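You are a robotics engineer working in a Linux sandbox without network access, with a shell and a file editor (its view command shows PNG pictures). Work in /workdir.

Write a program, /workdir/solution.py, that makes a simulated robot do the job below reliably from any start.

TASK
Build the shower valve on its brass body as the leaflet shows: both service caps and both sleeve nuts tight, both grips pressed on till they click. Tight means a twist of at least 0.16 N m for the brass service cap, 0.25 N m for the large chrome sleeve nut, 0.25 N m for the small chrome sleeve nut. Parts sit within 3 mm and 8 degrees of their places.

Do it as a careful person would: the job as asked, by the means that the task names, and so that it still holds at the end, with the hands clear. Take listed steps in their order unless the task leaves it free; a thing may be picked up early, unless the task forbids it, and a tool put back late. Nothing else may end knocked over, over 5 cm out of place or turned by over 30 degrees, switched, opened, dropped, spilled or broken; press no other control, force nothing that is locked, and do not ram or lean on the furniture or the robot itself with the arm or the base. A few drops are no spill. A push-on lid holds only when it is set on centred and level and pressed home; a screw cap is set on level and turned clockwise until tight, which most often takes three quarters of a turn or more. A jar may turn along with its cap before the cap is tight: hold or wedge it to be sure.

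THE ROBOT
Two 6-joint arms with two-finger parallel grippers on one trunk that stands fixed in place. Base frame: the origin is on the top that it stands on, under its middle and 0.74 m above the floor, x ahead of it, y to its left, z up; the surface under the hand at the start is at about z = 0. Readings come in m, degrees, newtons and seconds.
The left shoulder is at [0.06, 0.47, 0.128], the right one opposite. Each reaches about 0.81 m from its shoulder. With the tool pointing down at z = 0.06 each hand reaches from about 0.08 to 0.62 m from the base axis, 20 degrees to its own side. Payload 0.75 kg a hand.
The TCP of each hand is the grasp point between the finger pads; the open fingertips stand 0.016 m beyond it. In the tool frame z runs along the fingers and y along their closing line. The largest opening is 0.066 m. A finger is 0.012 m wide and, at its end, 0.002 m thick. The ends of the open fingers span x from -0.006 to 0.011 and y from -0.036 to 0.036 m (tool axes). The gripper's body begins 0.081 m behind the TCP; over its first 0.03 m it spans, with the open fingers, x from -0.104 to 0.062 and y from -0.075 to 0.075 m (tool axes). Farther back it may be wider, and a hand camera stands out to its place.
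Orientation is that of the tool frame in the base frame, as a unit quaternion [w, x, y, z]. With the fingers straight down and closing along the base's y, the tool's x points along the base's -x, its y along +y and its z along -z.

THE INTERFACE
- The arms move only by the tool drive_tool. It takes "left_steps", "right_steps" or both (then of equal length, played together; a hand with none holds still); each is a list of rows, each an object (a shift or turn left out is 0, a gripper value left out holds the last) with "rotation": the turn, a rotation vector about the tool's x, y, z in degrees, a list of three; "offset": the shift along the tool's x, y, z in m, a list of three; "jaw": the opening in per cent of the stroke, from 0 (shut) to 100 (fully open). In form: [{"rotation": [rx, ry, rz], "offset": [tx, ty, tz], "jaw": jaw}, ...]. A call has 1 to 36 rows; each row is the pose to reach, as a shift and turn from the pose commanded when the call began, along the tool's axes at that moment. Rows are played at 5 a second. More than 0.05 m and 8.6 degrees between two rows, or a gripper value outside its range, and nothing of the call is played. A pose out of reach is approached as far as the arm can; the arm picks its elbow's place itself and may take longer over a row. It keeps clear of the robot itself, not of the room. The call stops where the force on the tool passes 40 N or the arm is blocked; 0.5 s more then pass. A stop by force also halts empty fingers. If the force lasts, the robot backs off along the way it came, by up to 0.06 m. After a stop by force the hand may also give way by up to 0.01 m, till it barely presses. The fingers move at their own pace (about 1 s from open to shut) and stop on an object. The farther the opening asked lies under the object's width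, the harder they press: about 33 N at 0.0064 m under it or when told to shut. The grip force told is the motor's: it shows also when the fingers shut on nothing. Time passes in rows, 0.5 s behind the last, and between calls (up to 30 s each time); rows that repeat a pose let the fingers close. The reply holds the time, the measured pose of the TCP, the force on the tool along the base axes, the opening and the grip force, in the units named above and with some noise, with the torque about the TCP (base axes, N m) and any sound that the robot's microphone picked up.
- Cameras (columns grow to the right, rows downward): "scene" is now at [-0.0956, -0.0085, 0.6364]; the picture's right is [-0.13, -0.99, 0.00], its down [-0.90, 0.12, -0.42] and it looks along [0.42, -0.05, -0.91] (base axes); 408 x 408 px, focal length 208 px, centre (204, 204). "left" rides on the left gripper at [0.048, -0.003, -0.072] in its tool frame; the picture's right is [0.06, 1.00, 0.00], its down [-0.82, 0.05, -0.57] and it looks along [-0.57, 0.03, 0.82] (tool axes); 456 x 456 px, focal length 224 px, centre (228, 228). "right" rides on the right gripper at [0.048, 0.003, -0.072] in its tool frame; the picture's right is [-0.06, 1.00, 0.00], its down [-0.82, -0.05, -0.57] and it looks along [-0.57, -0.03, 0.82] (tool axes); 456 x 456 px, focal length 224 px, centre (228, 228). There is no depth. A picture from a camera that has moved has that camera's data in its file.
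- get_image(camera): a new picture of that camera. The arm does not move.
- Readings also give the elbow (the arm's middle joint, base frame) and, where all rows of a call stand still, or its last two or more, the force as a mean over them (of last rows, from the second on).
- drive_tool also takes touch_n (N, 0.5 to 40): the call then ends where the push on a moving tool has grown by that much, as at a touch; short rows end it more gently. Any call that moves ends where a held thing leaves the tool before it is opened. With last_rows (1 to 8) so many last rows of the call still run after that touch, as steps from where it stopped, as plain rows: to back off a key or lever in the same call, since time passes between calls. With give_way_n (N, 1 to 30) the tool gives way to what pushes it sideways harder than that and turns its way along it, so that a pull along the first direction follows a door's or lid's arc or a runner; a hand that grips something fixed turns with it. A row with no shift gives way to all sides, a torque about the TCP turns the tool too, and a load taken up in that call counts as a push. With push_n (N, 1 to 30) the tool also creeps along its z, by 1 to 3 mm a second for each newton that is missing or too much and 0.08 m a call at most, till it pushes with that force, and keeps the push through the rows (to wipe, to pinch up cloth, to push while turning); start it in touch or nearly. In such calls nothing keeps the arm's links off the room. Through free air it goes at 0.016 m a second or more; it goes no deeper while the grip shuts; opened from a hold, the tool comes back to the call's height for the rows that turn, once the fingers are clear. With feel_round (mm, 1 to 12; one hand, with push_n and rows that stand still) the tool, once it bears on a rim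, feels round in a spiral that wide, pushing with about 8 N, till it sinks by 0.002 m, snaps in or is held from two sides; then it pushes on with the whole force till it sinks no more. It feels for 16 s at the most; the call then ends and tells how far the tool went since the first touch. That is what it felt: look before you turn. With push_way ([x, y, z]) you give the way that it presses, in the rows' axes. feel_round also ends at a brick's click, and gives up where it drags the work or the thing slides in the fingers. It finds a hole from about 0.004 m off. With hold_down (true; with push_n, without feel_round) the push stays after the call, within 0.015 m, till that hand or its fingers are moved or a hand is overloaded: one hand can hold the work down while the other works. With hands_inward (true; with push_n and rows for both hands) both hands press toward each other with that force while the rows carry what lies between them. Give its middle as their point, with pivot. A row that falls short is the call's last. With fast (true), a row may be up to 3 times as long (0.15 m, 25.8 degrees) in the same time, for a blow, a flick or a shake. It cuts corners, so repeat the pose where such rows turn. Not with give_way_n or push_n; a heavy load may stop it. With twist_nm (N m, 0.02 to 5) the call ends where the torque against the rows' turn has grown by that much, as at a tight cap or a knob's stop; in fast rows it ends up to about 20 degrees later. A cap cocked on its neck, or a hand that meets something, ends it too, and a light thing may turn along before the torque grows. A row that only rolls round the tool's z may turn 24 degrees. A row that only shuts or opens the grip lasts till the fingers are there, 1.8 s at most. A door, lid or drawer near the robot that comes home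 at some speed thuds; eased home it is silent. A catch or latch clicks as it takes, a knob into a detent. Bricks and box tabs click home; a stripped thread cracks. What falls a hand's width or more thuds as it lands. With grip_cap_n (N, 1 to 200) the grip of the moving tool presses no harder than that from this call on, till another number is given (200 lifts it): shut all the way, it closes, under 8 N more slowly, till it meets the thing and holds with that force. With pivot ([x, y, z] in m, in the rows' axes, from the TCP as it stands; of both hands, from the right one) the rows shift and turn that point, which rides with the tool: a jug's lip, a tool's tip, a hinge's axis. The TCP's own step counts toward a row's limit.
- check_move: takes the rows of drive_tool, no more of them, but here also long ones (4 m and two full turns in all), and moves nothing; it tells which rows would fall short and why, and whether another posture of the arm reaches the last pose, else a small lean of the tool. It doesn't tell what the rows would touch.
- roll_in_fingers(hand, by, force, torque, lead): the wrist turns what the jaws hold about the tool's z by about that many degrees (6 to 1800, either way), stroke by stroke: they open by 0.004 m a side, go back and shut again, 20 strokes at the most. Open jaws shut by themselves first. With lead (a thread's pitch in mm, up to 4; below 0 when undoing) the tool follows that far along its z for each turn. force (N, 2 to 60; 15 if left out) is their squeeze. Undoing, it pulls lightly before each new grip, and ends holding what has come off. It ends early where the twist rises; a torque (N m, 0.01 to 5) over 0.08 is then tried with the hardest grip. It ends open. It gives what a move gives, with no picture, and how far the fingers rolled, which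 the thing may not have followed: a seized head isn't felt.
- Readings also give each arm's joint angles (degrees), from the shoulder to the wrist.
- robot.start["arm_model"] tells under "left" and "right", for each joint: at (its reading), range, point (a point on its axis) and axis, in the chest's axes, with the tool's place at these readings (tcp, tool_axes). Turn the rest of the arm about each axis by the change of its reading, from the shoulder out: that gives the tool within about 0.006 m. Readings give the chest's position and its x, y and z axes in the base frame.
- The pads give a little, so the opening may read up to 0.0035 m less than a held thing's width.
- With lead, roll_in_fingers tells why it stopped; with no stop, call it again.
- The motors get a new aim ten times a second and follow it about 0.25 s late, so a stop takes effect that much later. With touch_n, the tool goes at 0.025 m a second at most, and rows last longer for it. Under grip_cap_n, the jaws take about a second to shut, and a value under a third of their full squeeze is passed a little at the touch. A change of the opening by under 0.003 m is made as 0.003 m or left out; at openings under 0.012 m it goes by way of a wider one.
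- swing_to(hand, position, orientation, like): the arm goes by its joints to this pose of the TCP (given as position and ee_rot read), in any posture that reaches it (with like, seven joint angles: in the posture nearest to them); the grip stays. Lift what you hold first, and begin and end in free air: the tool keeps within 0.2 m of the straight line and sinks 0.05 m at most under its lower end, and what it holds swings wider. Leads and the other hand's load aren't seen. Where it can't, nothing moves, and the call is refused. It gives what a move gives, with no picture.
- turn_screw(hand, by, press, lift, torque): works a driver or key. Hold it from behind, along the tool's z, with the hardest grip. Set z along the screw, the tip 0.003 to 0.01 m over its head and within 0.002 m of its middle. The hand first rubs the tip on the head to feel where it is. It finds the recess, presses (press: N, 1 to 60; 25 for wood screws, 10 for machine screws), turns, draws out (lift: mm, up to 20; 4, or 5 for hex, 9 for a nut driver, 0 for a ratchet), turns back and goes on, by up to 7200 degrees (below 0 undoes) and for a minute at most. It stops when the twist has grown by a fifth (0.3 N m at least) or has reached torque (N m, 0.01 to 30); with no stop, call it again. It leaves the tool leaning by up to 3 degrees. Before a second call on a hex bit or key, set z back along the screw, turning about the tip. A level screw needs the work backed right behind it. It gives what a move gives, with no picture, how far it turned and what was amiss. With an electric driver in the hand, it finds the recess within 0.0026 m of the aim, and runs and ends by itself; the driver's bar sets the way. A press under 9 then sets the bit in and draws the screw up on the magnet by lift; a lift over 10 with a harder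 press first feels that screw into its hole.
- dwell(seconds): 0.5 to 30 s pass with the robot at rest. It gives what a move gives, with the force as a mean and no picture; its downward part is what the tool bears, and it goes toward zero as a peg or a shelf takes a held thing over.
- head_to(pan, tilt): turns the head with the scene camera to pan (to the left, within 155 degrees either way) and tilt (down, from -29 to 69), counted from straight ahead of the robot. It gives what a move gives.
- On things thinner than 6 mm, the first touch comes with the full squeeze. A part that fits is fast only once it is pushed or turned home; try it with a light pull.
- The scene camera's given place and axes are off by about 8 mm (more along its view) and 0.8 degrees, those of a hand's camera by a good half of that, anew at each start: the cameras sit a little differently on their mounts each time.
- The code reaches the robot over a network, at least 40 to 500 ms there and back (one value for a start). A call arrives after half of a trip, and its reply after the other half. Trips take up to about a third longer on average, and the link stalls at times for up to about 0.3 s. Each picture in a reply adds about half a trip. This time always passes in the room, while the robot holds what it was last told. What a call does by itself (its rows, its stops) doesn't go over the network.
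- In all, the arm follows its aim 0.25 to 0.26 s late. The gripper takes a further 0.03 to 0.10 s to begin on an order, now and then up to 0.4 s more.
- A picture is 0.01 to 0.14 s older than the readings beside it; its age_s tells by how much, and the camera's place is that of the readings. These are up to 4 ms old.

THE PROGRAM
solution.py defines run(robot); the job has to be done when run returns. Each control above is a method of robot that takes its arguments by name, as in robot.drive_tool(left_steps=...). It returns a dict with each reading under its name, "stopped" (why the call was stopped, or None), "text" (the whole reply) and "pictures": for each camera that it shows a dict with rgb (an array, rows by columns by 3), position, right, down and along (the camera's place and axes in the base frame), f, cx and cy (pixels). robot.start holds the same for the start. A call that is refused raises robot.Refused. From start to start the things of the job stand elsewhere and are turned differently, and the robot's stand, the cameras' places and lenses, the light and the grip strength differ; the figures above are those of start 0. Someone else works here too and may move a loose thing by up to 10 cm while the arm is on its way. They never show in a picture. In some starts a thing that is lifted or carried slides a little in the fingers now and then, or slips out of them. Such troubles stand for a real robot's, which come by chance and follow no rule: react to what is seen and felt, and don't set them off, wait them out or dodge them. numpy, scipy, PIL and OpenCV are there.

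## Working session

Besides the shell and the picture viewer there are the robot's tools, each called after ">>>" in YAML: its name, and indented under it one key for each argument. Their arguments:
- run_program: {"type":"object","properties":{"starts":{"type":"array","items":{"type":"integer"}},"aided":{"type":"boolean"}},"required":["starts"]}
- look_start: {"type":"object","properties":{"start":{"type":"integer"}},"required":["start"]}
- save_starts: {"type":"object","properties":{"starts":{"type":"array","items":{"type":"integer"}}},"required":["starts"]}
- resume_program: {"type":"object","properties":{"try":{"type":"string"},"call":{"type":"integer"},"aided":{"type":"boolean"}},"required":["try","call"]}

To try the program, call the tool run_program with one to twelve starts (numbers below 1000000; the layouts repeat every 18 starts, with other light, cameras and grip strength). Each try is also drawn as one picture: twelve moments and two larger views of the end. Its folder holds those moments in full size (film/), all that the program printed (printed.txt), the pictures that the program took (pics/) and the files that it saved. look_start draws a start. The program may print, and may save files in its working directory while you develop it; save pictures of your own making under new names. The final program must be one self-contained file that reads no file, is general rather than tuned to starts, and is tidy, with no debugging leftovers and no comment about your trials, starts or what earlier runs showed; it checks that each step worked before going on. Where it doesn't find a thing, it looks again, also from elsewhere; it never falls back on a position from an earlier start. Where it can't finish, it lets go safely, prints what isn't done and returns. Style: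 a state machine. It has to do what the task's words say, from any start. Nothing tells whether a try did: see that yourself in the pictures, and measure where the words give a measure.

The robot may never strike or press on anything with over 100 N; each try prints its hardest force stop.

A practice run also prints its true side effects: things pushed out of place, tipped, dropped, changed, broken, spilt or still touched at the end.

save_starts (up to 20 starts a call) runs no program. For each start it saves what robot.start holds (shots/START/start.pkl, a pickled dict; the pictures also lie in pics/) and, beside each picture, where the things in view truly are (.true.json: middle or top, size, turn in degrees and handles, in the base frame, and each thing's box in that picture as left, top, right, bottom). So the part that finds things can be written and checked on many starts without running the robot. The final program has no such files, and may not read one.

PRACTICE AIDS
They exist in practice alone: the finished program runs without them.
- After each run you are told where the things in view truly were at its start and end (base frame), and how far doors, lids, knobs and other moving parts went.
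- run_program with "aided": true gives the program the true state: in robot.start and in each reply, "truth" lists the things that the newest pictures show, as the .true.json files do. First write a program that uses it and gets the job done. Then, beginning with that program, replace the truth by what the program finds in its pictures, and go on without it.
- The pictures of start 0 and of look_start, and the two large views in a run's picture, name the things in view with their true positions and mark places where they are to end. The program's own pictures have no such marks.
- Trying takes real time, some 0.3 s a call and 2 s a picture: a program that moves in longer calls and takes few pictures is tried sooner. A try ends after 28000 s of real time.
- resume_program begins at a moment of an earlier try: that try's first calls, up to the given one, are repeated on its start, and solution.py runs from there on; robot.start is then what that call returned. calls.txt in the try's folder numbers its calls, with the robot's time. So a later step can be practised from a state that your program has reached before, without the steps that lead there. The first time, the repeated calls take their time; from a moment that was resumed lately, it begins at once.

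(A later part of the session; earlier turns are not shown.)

View /workdir/v/a.png

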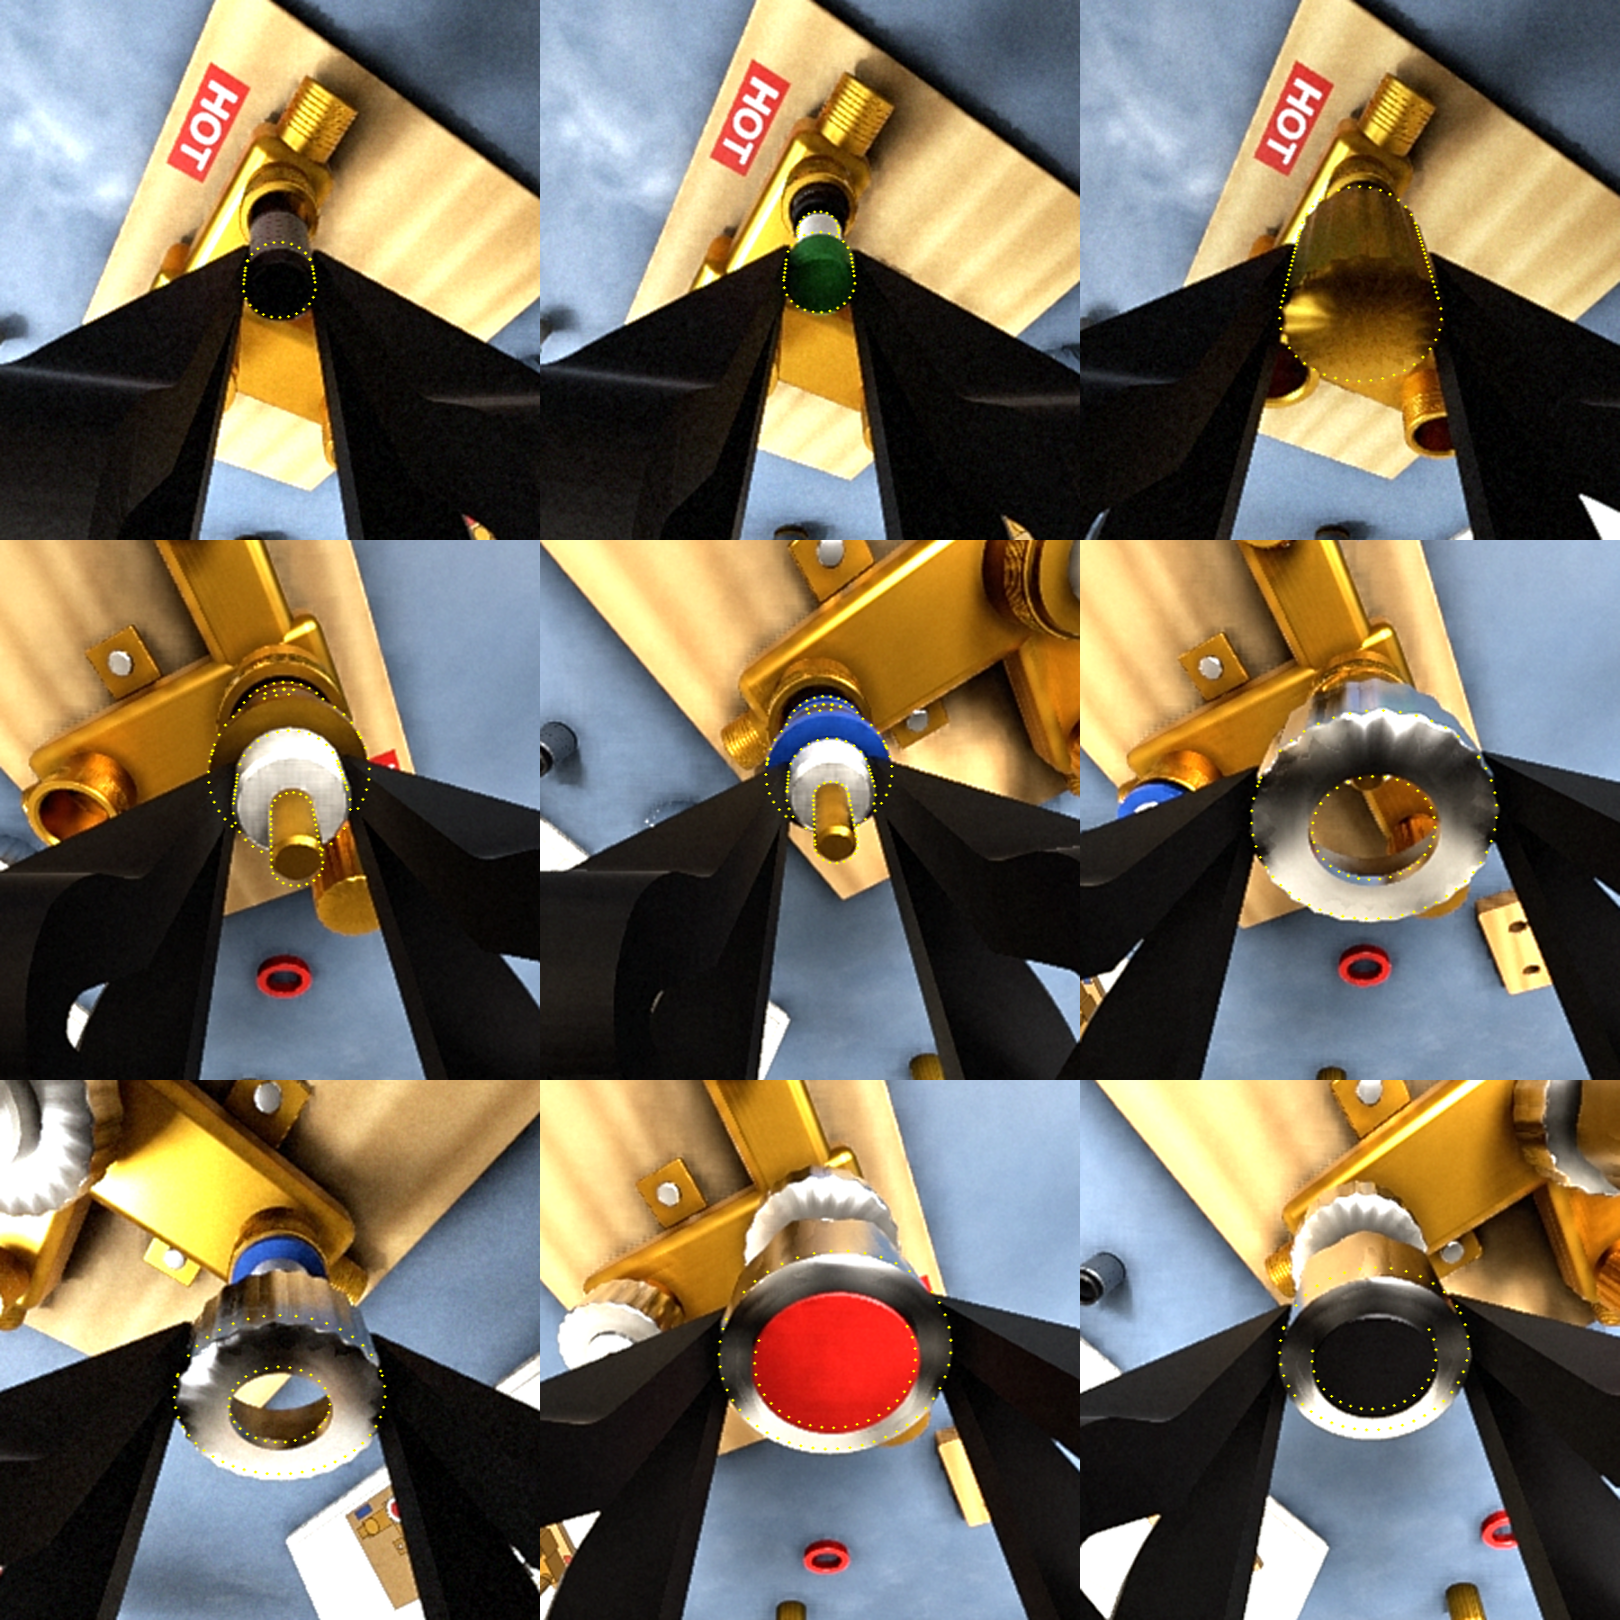

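```bash
cd /workdir; ls; wc -l src/*
```

```text
__pycache__
ba.pkl
ba.py
cal.py
cal2.py
fing.py
fr.py
kin.py
lib.py
lib0.py
mk.sh
mont.py
pics
ports.py
runs
shots
solution.py
src
start0
t1.py
t2.py
t3.py
v
  131 src/a_geometry.py
  300 src/b_board.py
  136 src/c_parts.py
  233 src/d_arm.py
   28 src/dev_base.py
   29 src/dev_cal.py
  111 src/dev_mech.py
   32 src/dev_photo.py
   17 src/dev_run.py
 1017 total
```

```bash
cd /workdir; cat src/a_geometry.py src/b_board.py
```

```text
import cv2
import numpy as np
from scipy.optimize import least_squares
from scipy.spatial.transform import Rotation

MM = 0.001
DEG = np.pi / 180
UP = np.array([0.0, 0.0, 1.0])


class Trouble(Exception):
    """A step did not work out."""


# --------------------------------------------------------------------------
# Geometry. Poses are 4 x 4 matrices; lengths are metres, angles radians.
# --------------------------------------------------------------------------

def rot_z(angle):
    c, s = np.cos(angle), np.sin(angle)
    return np.array([[c, -s, 0], [s, c, 0], [0, 0, 1]])


def rot_y(angle):
    c, s = np.cos(angle), np.sin(angle)
    return np.array([[c, 0, s], [0, 1, 0], [-s, 0, c]])


def turn(vector):
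    return cv2.Rodrigues(np.asarray(vector, float))[0]


def turn_vector(rotation):
    return Rotation.from_matrix(rotation).as_rotvec()


def pose(position=(0, 0, 0), rotation=None):
    matrix = np.eye(4)
    matrix[:3, 3] = position
    if rotation is not None:
        matrix[:3, :3] = rotation
    return matrix


def inverse(matrix):
    return pose(-matrix[:3, :3].T @ matrix[:3, 3], matrix[:3, :3].T)


def apply(matrix, points):
    return np.asarray(points) @ matrix[:3, :3].T + matrix[:3, 3]


def nudged(matrix, change):
    """The pose shifted by change[:3] and turned about its origin by change[3:]."""
    return pose(matrix[:3, 3] + change[:3], turn(change[3:]) @ matrix[:3, :3])


def difference(target, origin):
    """The change that takes origin to target; the reverse of nudged."""
    return np.r_[target[:3, 3] - origin[:3, 3], turn_vector(target[:3, :3] @ origin[:3, :3].T)]


def raised(matrix, height):
    return pose(matrix[:3, 3] + height * UP, matrix[:3, :3])


def norm(vector):
    return float(np.linalg.norm(vector))


def unit(vectors):
    return vectors / (np.linalg.norm(vectors, axis=-1, keepdims=True) + 1e-12)


def turn_between(start, end):
    """The smallest rotation that takes one direction to another."""
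    axis = np.cross(start, end)
    return turn(unit(axis) * np.arctan2(norm(axis), np.dot(start, end)))


def grid(xs, ys, z=0.0):
    return np.stack(np.meshgrid(xs, ys, [z], indexing="ij"), -1)[:, :, 0]


def slopes(function, size, step=1e-6):
    """The value of a function at zero and its Jacobian there."""
    value = function(np.zeros(size))
    return value, np.stack([(function(step * e) - value) / step for e in np.eye(size)], -1)


# --------------------------------------------------------------------------
# Kinematics of one arm, with its six moving joints.
# --------------------------------------------------------------------------

UPPER_ARM = np.array([0.05955, 0.0, 0.3])
FOREARM = 0.3
WRIST_TO_TCP = 0.1997
ELBOW_OFFSET = np.arctan2(UPPER_ARM[0], UPPER_ARM[2])
JOINT_LOW = np.array([-170, -95, 22, -80, 8, -170]) * DEG
JOINT_HIGH = np.array([170, 68, 165, 80, 121, 170]) * DEG


def forward(joints, shoulder):
    upper = rot_z(joints[0]) @ rot_y(joints[1])
    fore = upper @ rot_y(joints[2])
    tool = fore @ rot_z(joints[3]) @ rot_y(joints[4]) @ rot_z(joints[5])
    return pose(shoulder + upper @ UPPER_ARM + FOREARM * fore[:, 2] + WRIST_TO_TCP * tool[:, 2], tool)


def solve_joints(tool, shoulder):
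    """Elbow-up joint angles; the elbow is straight if the pose is out of reach."""
    wrist = tool[:3, 3] - WRIST_TO_TCP * tool[:3, 2] - shoulder
    heading = np.arctan2(wrist[1], wrist[0])
    upper = norm(UPPER_ARM)
    bend = np.arccos(np.clip((wrist @ wrist - upper ** 2 - FOREARM ** 2) / (2 * upper * FOREARM), -1, 1))
    lift = (np.arctan2(norm(wrist[:2]), wrist[2]) - ELBOW_OFFSET
            - np.arctan2(FOREARM * np.sin(bend), upper + FOREARM * np.cos(bend)))
    elbow = bend + ELBOW_OFFSET
    hand = (rot_z(heading) @ rot_y(lift + elbow)).T @ tool[:3, :3]
    return np.array([heading, lift, elbow, np.arctan2(hand[1, 2], hand[0, 2]),
                     np.arccos(np.clip(hand[2, 2], -1, 1)), np.arctan2(hand[2, 1], -hand[2, 0])])


def gravity_load(joints):
    """Rough torques of the arm's own weight on the shoulder, elbow and wrist joints."""
    fore = joints[1] + joints[2]
    tool_out = np.sin(fore) * np.cos(joints[4]) + np.cos(fore) * np.cos(joints[3]) * np.sin(joints[4])
    roll = -0.62 * np.sin(fore) * np.sin(joints[3]) * np.sin(joints[4])
    elbow = 3.35 * np.sin(fore) + 0.62 * tool_out
    return np.array([elbow + 6.05 * np.sin(joints[1] + ELBOW_OFFSET), elbow, roll, 0.62 * tool_out])


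# --------------------------------------------------------------------------
# Pictures and the valve body in them. The body's frame lies on the table
# under the thermostat port, x toward the flow port and y toward HOT.
# --------------------------------------------------------------------------

BOARD_X = (-45 * MM, 140 * MM)
BOARD_Y = 115 * MM
BOARD_TOP = 12 * MM
BOARD_BEVEL = 1.1 * MM
LABEL_X = (-38.7 * MM, -23 * MM)
LABEL_Y = (50.2 * MM, 89.7 * MM)
MAT_TINT = np.array([0.735, 0.855, 1.0])
BOARD_EDGE, HOT_EDGE, COLD_EDGE, BORE_EDGE = range(4)
EDGE_CHANNELS = np.array([[1, 0, -1], [1, -1, 0], [-1, 0, 1], [-0.5, -0.5, 0]])


class Port:
    """A threaded socket on the body: its place, the edge of its bore and its outer radius."""

    def __init__(self, x, y, edge_height, bore, outer):
        self.place = np.array([x, y, 0.0]) * MM
        self.edge_height = edge_height * MM
        self.bore = bore * MM
        self.outer = outer * MM


PORTS = {
    "hot": Port(0, 70, 60.4, 8.15, 11.6),
    "cold": Port(0, -70, 60.4, 8.15, 11.6),
    "thermostat": Port(0, 0, 70.1, 15.9, 20.8),
    "flow": Port(84.8, 0, 66.6, 12.55, 16.6),
}


class Picture:
    """A picture, white-balanced on the blue mat, and the pose of its camera."""

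    def __init__(self, data, tint=None):
        raw = np.asarray(data["rgb"], np.float32)
        colours = raw[::3, ::3].reshape(-1, 3)
        red, blue = colours[:, 0], colours[:, 2]
        mat = colours[(blue > 45) & (blue < 200) & (red < 0.94 * blue) & (red > 0.5 * blue)]
        if len(mat) > 1500 or tint is None:
            tint = np.median(mat / mat[:, 2:], 0) if len(mat) else MAT_TINT
        self.tint = tint
        self.rgb = raw * (MAT_TINT / tint * tint[1] / MAT_TINT[1]).astype(np.float32)
        self.level = float(np.median(mat[:, 1]) / MAT_TINT[1]) if len(mat) > 300 else 110.0
        self.size = np.array(raw.shape[1::-1])
        self.focal = data["f"]
        self.centre = np.array([data["cx"], data["cy"]]) - 0.5
        axes = np.stack([data["right"], data["down"], data["along"]], 1)
        self.camera = pose(data["position"], Rotation.from_matrix(axes).as_matrix())

    def project(self, points, camera=None):
        camera = self.camera if camera is None else camera
        local = (points - camera[:3, 3]) @ camera[:3, :3]
        return self.centre + self.focal * local[..., :2] / np.maximum(local[..., 2:], 1e-4)

    def rays(self, pixels):
        flat = (np.asarray(pixels, float) - self.centre) / self.focal
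        return flat @ self.camera[:3, :2].T + self.camera[:3, 2]

    def at_height(self, pixels, height):
        """Where the rays through these pixels meet a level plane."""
        rays, eye = self.rays(pixels), self.camera[:3, 3]
        return eye + rays * (height - eye[2]) / np.minimum(rays[..., 2:], -1e-3)

    def shows(self, pixels, margin=3):
        return ((pixels > margin) & (pixels < self.size - 1 - margin)).all(-1)


def sample(image, pixels):
    """Interpolated values at a two-dimensional array of pixel positions."""
    pixels = np.clip(pixels, -9, 9999).astype(np.float32)
    return cv2.remap(image, pixels[..., 0], pixels[..., 1], cv2.INTER_LINEAR)


def is_wood(colour):
    red, green, blue = np.moveaxis(colour + 3, -1, 0)
    return (red > 1.25 * blue) & (red < 3.3 * blue) & (red < 1.7 * green) & (red > 35)


def is_warm(colour):
    red, green, blue = np.moveaxis(colour + 3, -1, 0)
    return (red > 1.25 * blue) & (red < 1.9 * green) & (red > 40)


def is_mat(colour):
    red, green, blue = np.moveaxis(colour + 3, -1, 0)
    return (blue > 1.08 * red) & (blue > 25) & (blue > green)


class EdgeSearch:
    """Colour profiles across expected edges, in half-pixel steps from inside to outside."""

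    def __init__(self, image, pixels, normals, reach):
        self.pixels, self.normals = pixels, normals
        steps = np.arange(-reach - 3, reach + 3.01, 0.5)
        along = normals[:, None, ::-1] * [1, -1]
        across = pixels[:, None] + steps[None, :, None] * normals[:, None]
        self.profile = sum(sample(image, across + k * along) for k in (-1, 0, 1)) / 3
        self.steps = steps[6:-6]
        self.inside, self.outside = self.profile[:, 2:-10], self.profile[:, 10:-2]
        p = self.profile
        self.drop = (p[:, 4:-8] + p[:, 5:-7] - p[:, 7:-5] - p[:, 8:-4]) / 2

    def best(self, strength, allowed):
        """The strongest allowed edge of each profile: its pixel position and strength."""
        peak = np.zeros(strength.shape, bool)
        peak[:, 1:-1] = (strength[:, 1:-1] >= strength[:, :-2]) & (strength[:, 1:-1] > strength[:, 2:])
        score = np.where(allowed & peak, strength, 0)
        row, i = np.arange(len(score)), np.clip(score.argmax(1), 1, score.shape[1] - 2)
        before, top, after = strength[row, i - 1], strength[row, i], strength[row, i + 1]
        shift = np.clip((before - after) / np.minimum(before - 2 * top + after, -1e-6), -1, 1)
        return self.pixels + (self.steps[i] + 0.25 * shift)[:, None] * self.normals, score[row, i]


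def image_normals(picture, camera, points, tangents, outward):
    """Pixel positions of points on edges, and the edges' outward normals in the picture."""
    pixels = picture.project(points, camera)
    along = unit(picture.project(points + 1e-4 * tangents, camera) - pixels)
    normals = along[:, ::-1] * [1, -1]
    side = ((picture.project(points + 1e-4 * outward, camera) - pixels) * normals).sum(1)
    return pixels, normals * np.where(side < 0, -1, 1)[:, None]


def robust_fit(misses, prior_offset, prior_sigma, scale, noise):
    """Gauss-Newton on pixel misses with a prior. Gives the change and the misses' information."""
    size = len(prior_sigma)
    value, jacobian = slopes(misses, size)
    stiffness = np.diag(1 / np.asarray(prior_sigma) ** 2)
    change = np.zeros(size)
    for width in (4 * scale, 2 * scale, scale, scale, scale):
        weight = 1 / (1 + ((value + jacobian @ change) / width) ** 2) / noise ** 2
        information = jacobian.T @ (jacobian * weight[:, None])
        change = -np.linalg.solve(information + stiffness, jacobian.T @ (value * weight) + stiffness @ prior_offset)
    return change, information


def rectangle_edges(xs, ys, height, kind, counts, inset):
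    rows = []
    for axis, count in enumerate(counts):
        ends = (ys, xs)[axis]
        for sign, level in zip((-1, 1), (xs, ys)[axis]):
            side = np.zeros((count, 7))
            side[:, axis], side[:, 2], side[:, 3 + axis], side[:, 6] = level, height, sign, kind
            side[:, 1 - axis] = np.linspace(ends[0] + inset, ends[1] - inset, count)
            rows.append(side)
    return np.vstack(rows)


def body_edges(eye, open_ports):
    """Points on the body's edges as seen from eye: position, outward direction and kind."""
    board = rectangle_edges(BOARD_X, (-BOARD_Y, BOARD_Y), BOARD_TOP - BOARD_BEVEL, BOARD_EDGE, (50, 44), 7 * MM)
    board[((eye - board[:, :3]) * board[:, 3:6]).sum(1) > 0, 2] = BOARD_BEVEL
    edges = [board,
             rectangle_edges(LABEL_X, LABEL_Y, BOARD_TOP, HOT_EDGE, (12, 6), 3 * MM),
             rectangle_edges(LABEL_X, (-LABEL_Y[1], -LABEL_Y[0]), BOARD_TOP, COLD_EDGE, (12, 6), 3 * MM)]
    angles = np.arange(20) * np.pi / 10
    ring = np.c_[np.cos(angles), np.sin(angles), 0 * angles]
    for port in (PORTS[name] for name in open_ports):
        edges.append(np.c_[port.place + port.edge_height * UP + port.bore * ring, ring, np.full(20, BORE_EDGE)])
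    return np.vstack(edges)


def track_body(picture, camera, sigma, reaches, open_ports=()):
    """Refines a camera's pose in the body's frame. Gives it, its information and the count of edges."""
    start, information, count = camera, np.zeros((6, 6)), 0
    for reach in reaches:
        edges = body_edges(camera[:3, 3], open_ports if reach <= 3 else ())
        points, outward, kind = edges[:, :3], edges[:, 3:6], edges[:, 6:].astype(int)
        pixels, normals = image_normals(picture, camera, points, np.cross(UP, outward), outward)
        search = EdgeSearch(picture.rgb, pixels, normals, reach)
        inside, outside = search.inside + 3, search.outside
        allowed = np.select(
            [kind == BOARD_EDGE, kind == HOT_EDGE, kind == COLD_EDGE],
            [is_wood(inside) & is_mat(outside),
             (inside[..., 0] > 1.8 * inside[..., 1]) & is_wood(outside),
             (inside[..., 2] > 1.2 * inside[..., 0]) & is_wood(outside)],
            is_warm(outside) & (inside[..., 0] > 1.3 * inside[..., 2]) & (inside[..., 1] < 0.7 * outside[..., 1]))
        found, strength = search.best((search.drop * EDGE_CHANNELS[kind]).sum(2), allowed)
        good = (strength > 8) & picture.shows(found)
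        if good.sum() < 12:
            return start, np.zeros((6, 6)), 0

        def misses(change):
            return ((picture.project(points[good], nudged(camera, change)) - found[good]) * normals[good]).sum(1)

        change, information = robust_fit(misses, difference(camera, start), sigma, max(0.3, reach / 8), 0.5)
        count = int((np.abs(misses(change)) < 0.5).sum())
        camera = nudged(camera, change)
    return camera, information, count


def best_footprint(picture, evidence, height, inside, xs, ys, yaws):
    """The table pose of a shape, given by inside(points, growth), that the evidence fits best."""
    cell, half = 2 * MM, 130
    table = grid(np.arange(xs[0] - half * cell, xs[1] + half * cell, cell),
                 np.arange(ys[0] - half * cell, ys[1] + half * cell, cell), height)
    top_view = sample(evidence.astype(np.float32), picture.project(table))
    local = grid(np.arange(-half, half + 1) * cell, np.arange(-half, half + 1) * cell)
    results = []
    for yaw in yaws:
        turned = local @ rot_z(yaw)
        template = (2.0 * inside(turned, 0) - inside(turned, 15 * MM)).astype(np.float32)
        score = cv2.matchTemplate(top_view, template, cv2.TM_CCORR) / np.abs(template).sum()
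        i, j = np.unravel_index(score.argmax(), score.shape)
        results.append((score[i, j], pose(table[i + half, j + half] * [1, 1, 0], rot_z(yaw))))
    return max(results, key=lambda result: result[0])


def locate_board(picture, near=None):
    """The body's rough pose from the wood and brass in a picture, or None."""
    def inside(points, growth):
        x, y = points[..., 0], points[..., 1]
        return (x > BOARD_X[0] - growth) & (x < BOARD_X[1] + growth) & (np.abs(y) < BOARD_Y + growth)

    xs, ys, yaws = (0.1, 0.45), (-0.3, 0.3), np.arange(-30, 31, 3) * DEG
    if near is not None:
        xs, ys = near[:2, 3:] + [-0.07, 0.07]
        yaws = np.arctan2(near[1, 0], near[0, 0]) + np.arange(-10, 11, 2) * DEG
    evidence = 1.0 * is_warm(picture.rgb) - is_mat(picture.rgb)
    score, body = best_footprint(picture, evidence, BOARD_TOP, inside, xs, ys, yaws)
    return body if score > 0.4 else None


LEAFLET_HALF_WIDTH = 0.21
LEAFLET_DEPTH = 0.195
LEAFLET_HEIGHT = 0.265
LEAFLET_SLOPE = 1.58


def locate_leaflet(picture, body):
    """The pose of the middle of the leaflet's lower edge, or None."""
    brightness = picture.rgb.min(2)
    paper = ~is_mat(picture.rgb) & (brightness > 1.25 * np.median(brightness[is_mat(picture.rgb)]))
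    evidence = (1.0 * paper - is_mat(picture.rgb)).astype(np.float32)
    along, up = np.linspace(-1, 1, 29) * LEAFLET_HALF_WIDTH, np.linspace(0.008, 0.07, 8)
    rim = [[0.005, y, 0.008] for y in along] + [[z / LEAFLET_SLOPE, s * 0.204, z] for z in up for s in (-1, 1)]
    beside = [[-0.008, y, 0] for y in along] + [[z / LEAFLET_SLOPE, s * 0.224, z] for z in up for s in (-1, 1)]
    places = body[:3, 3] + grid(np.arange(0.16, 0.4, 0.003), np.arange(-0.25, 0.25, 0.005)).reshape(-1, 1, 3)
    results = []
    for yaw in np.arange(-12, 13, 1.5) * DEG:
        inner, outer = (sample(evidence, picture.project(places + np.array(points) @ rot_z(yaw).T)).mean(1)
                        for points in (rim, beside))
        best = (inner - outer).argmax()
        results.append(((inner - outer)[best], pose(places[best, 0], rot_z(yaw))))
    score, leaflet = max(results, key=lambda result: result[0])
    return leaflet if score > 0.9 else None


# --------------------------------------------------------------------------
# The fingers in a hand camera's picture.
# --------------------------------------------------------------------------

FULL_OPENING = 66 * MM
FINGERTIP = 16 * MM
FINGER_OUTLINE = np.array([[13.87, 13.26, -9], [9.4, 0.2, 16.36], [-0.72, 0.02, 16.0], [-9.91, 2.56, -9]]) * MM


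def finger_edges(opening):
    """Points on the outline of both fingertips in the tool's frame, with tangents and outward directions."""
    points, tangents, outward = [], [], []
    for side in (-1, 1):
        corners = (FINGER_OUTLINE + [0, opening / 2, 0]) * [1, side, 1]
        for i, first, last, count, out in ((0, 0, 0.9, 14, 1), (1, 0.2, 0.8, 6, 0), (2, 0.1, 1, 14, 0)):
            step = corners[i + 1] - corners[i]
            points.append(corners[i] + step * np.linspace(first, last, count)[:, None])
            tangents.append(np.tile(unit(step), (count, 1)))
            outward.append(np.tile([1.0, 0, 0] if out else [0, -side, 0.0], (count, 1)))
    return np.vstack(points), np.vstack(tangents), np.vstack(outward)


def measure_fingers(pictures, mount):
    """The camera's pose in the tool's frame from the open fingers, with its information, or None."""
    picture = pictures[0]
    bright = np.percentile([p.rgb.max(2) for p in pictures], 75, axis=0).astype(np.float32)
    points, tangents, outward = finger_edges(FULL_OPENING)
    normals = image_normals(picture, mount, points, tangents, outward)[1]
    clipped = cv2.GaussianBlur(np.minimum(bright, 80), (0, 0), 1.5)
    span = np.arange(-16, 16.1, 1.0) * MM
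    shifts = np.vstack([grid(span, span, z).reshape(-1, 3) for z in span[::4]])
    pixels = picture.project(points - shifts[:, None], mount)
    contrast = (sample(clipped, pixels + 2.5 * normals) - sample(clipped, pixels - 2.5 * normals)).mean(1)
    camera = nudged(mount, np.r_[shifts[contrast.argmax()], 0, 0, 0])
    for reach in (5, 3, 2):
        search = EdgeSearch(bright, *image_normals(picture, camera, points, tangents, outward), reach)
        found, strength = search.best(-search.drop, search.inside < 55)
        good = strength > 12
        if good.sum() < 35:
            return None

        def misses(change):
            return ((picture.project(points, nudged(camera, change)) - found) * search.normals).sum(1)[good]

        change, information = robust_fit(misses, difference(camera, mount), [0.01] * 3 + [DEG] * 3, 0.4, 0.6)
        camera = nudged(camera, change)
    return camera, information
```

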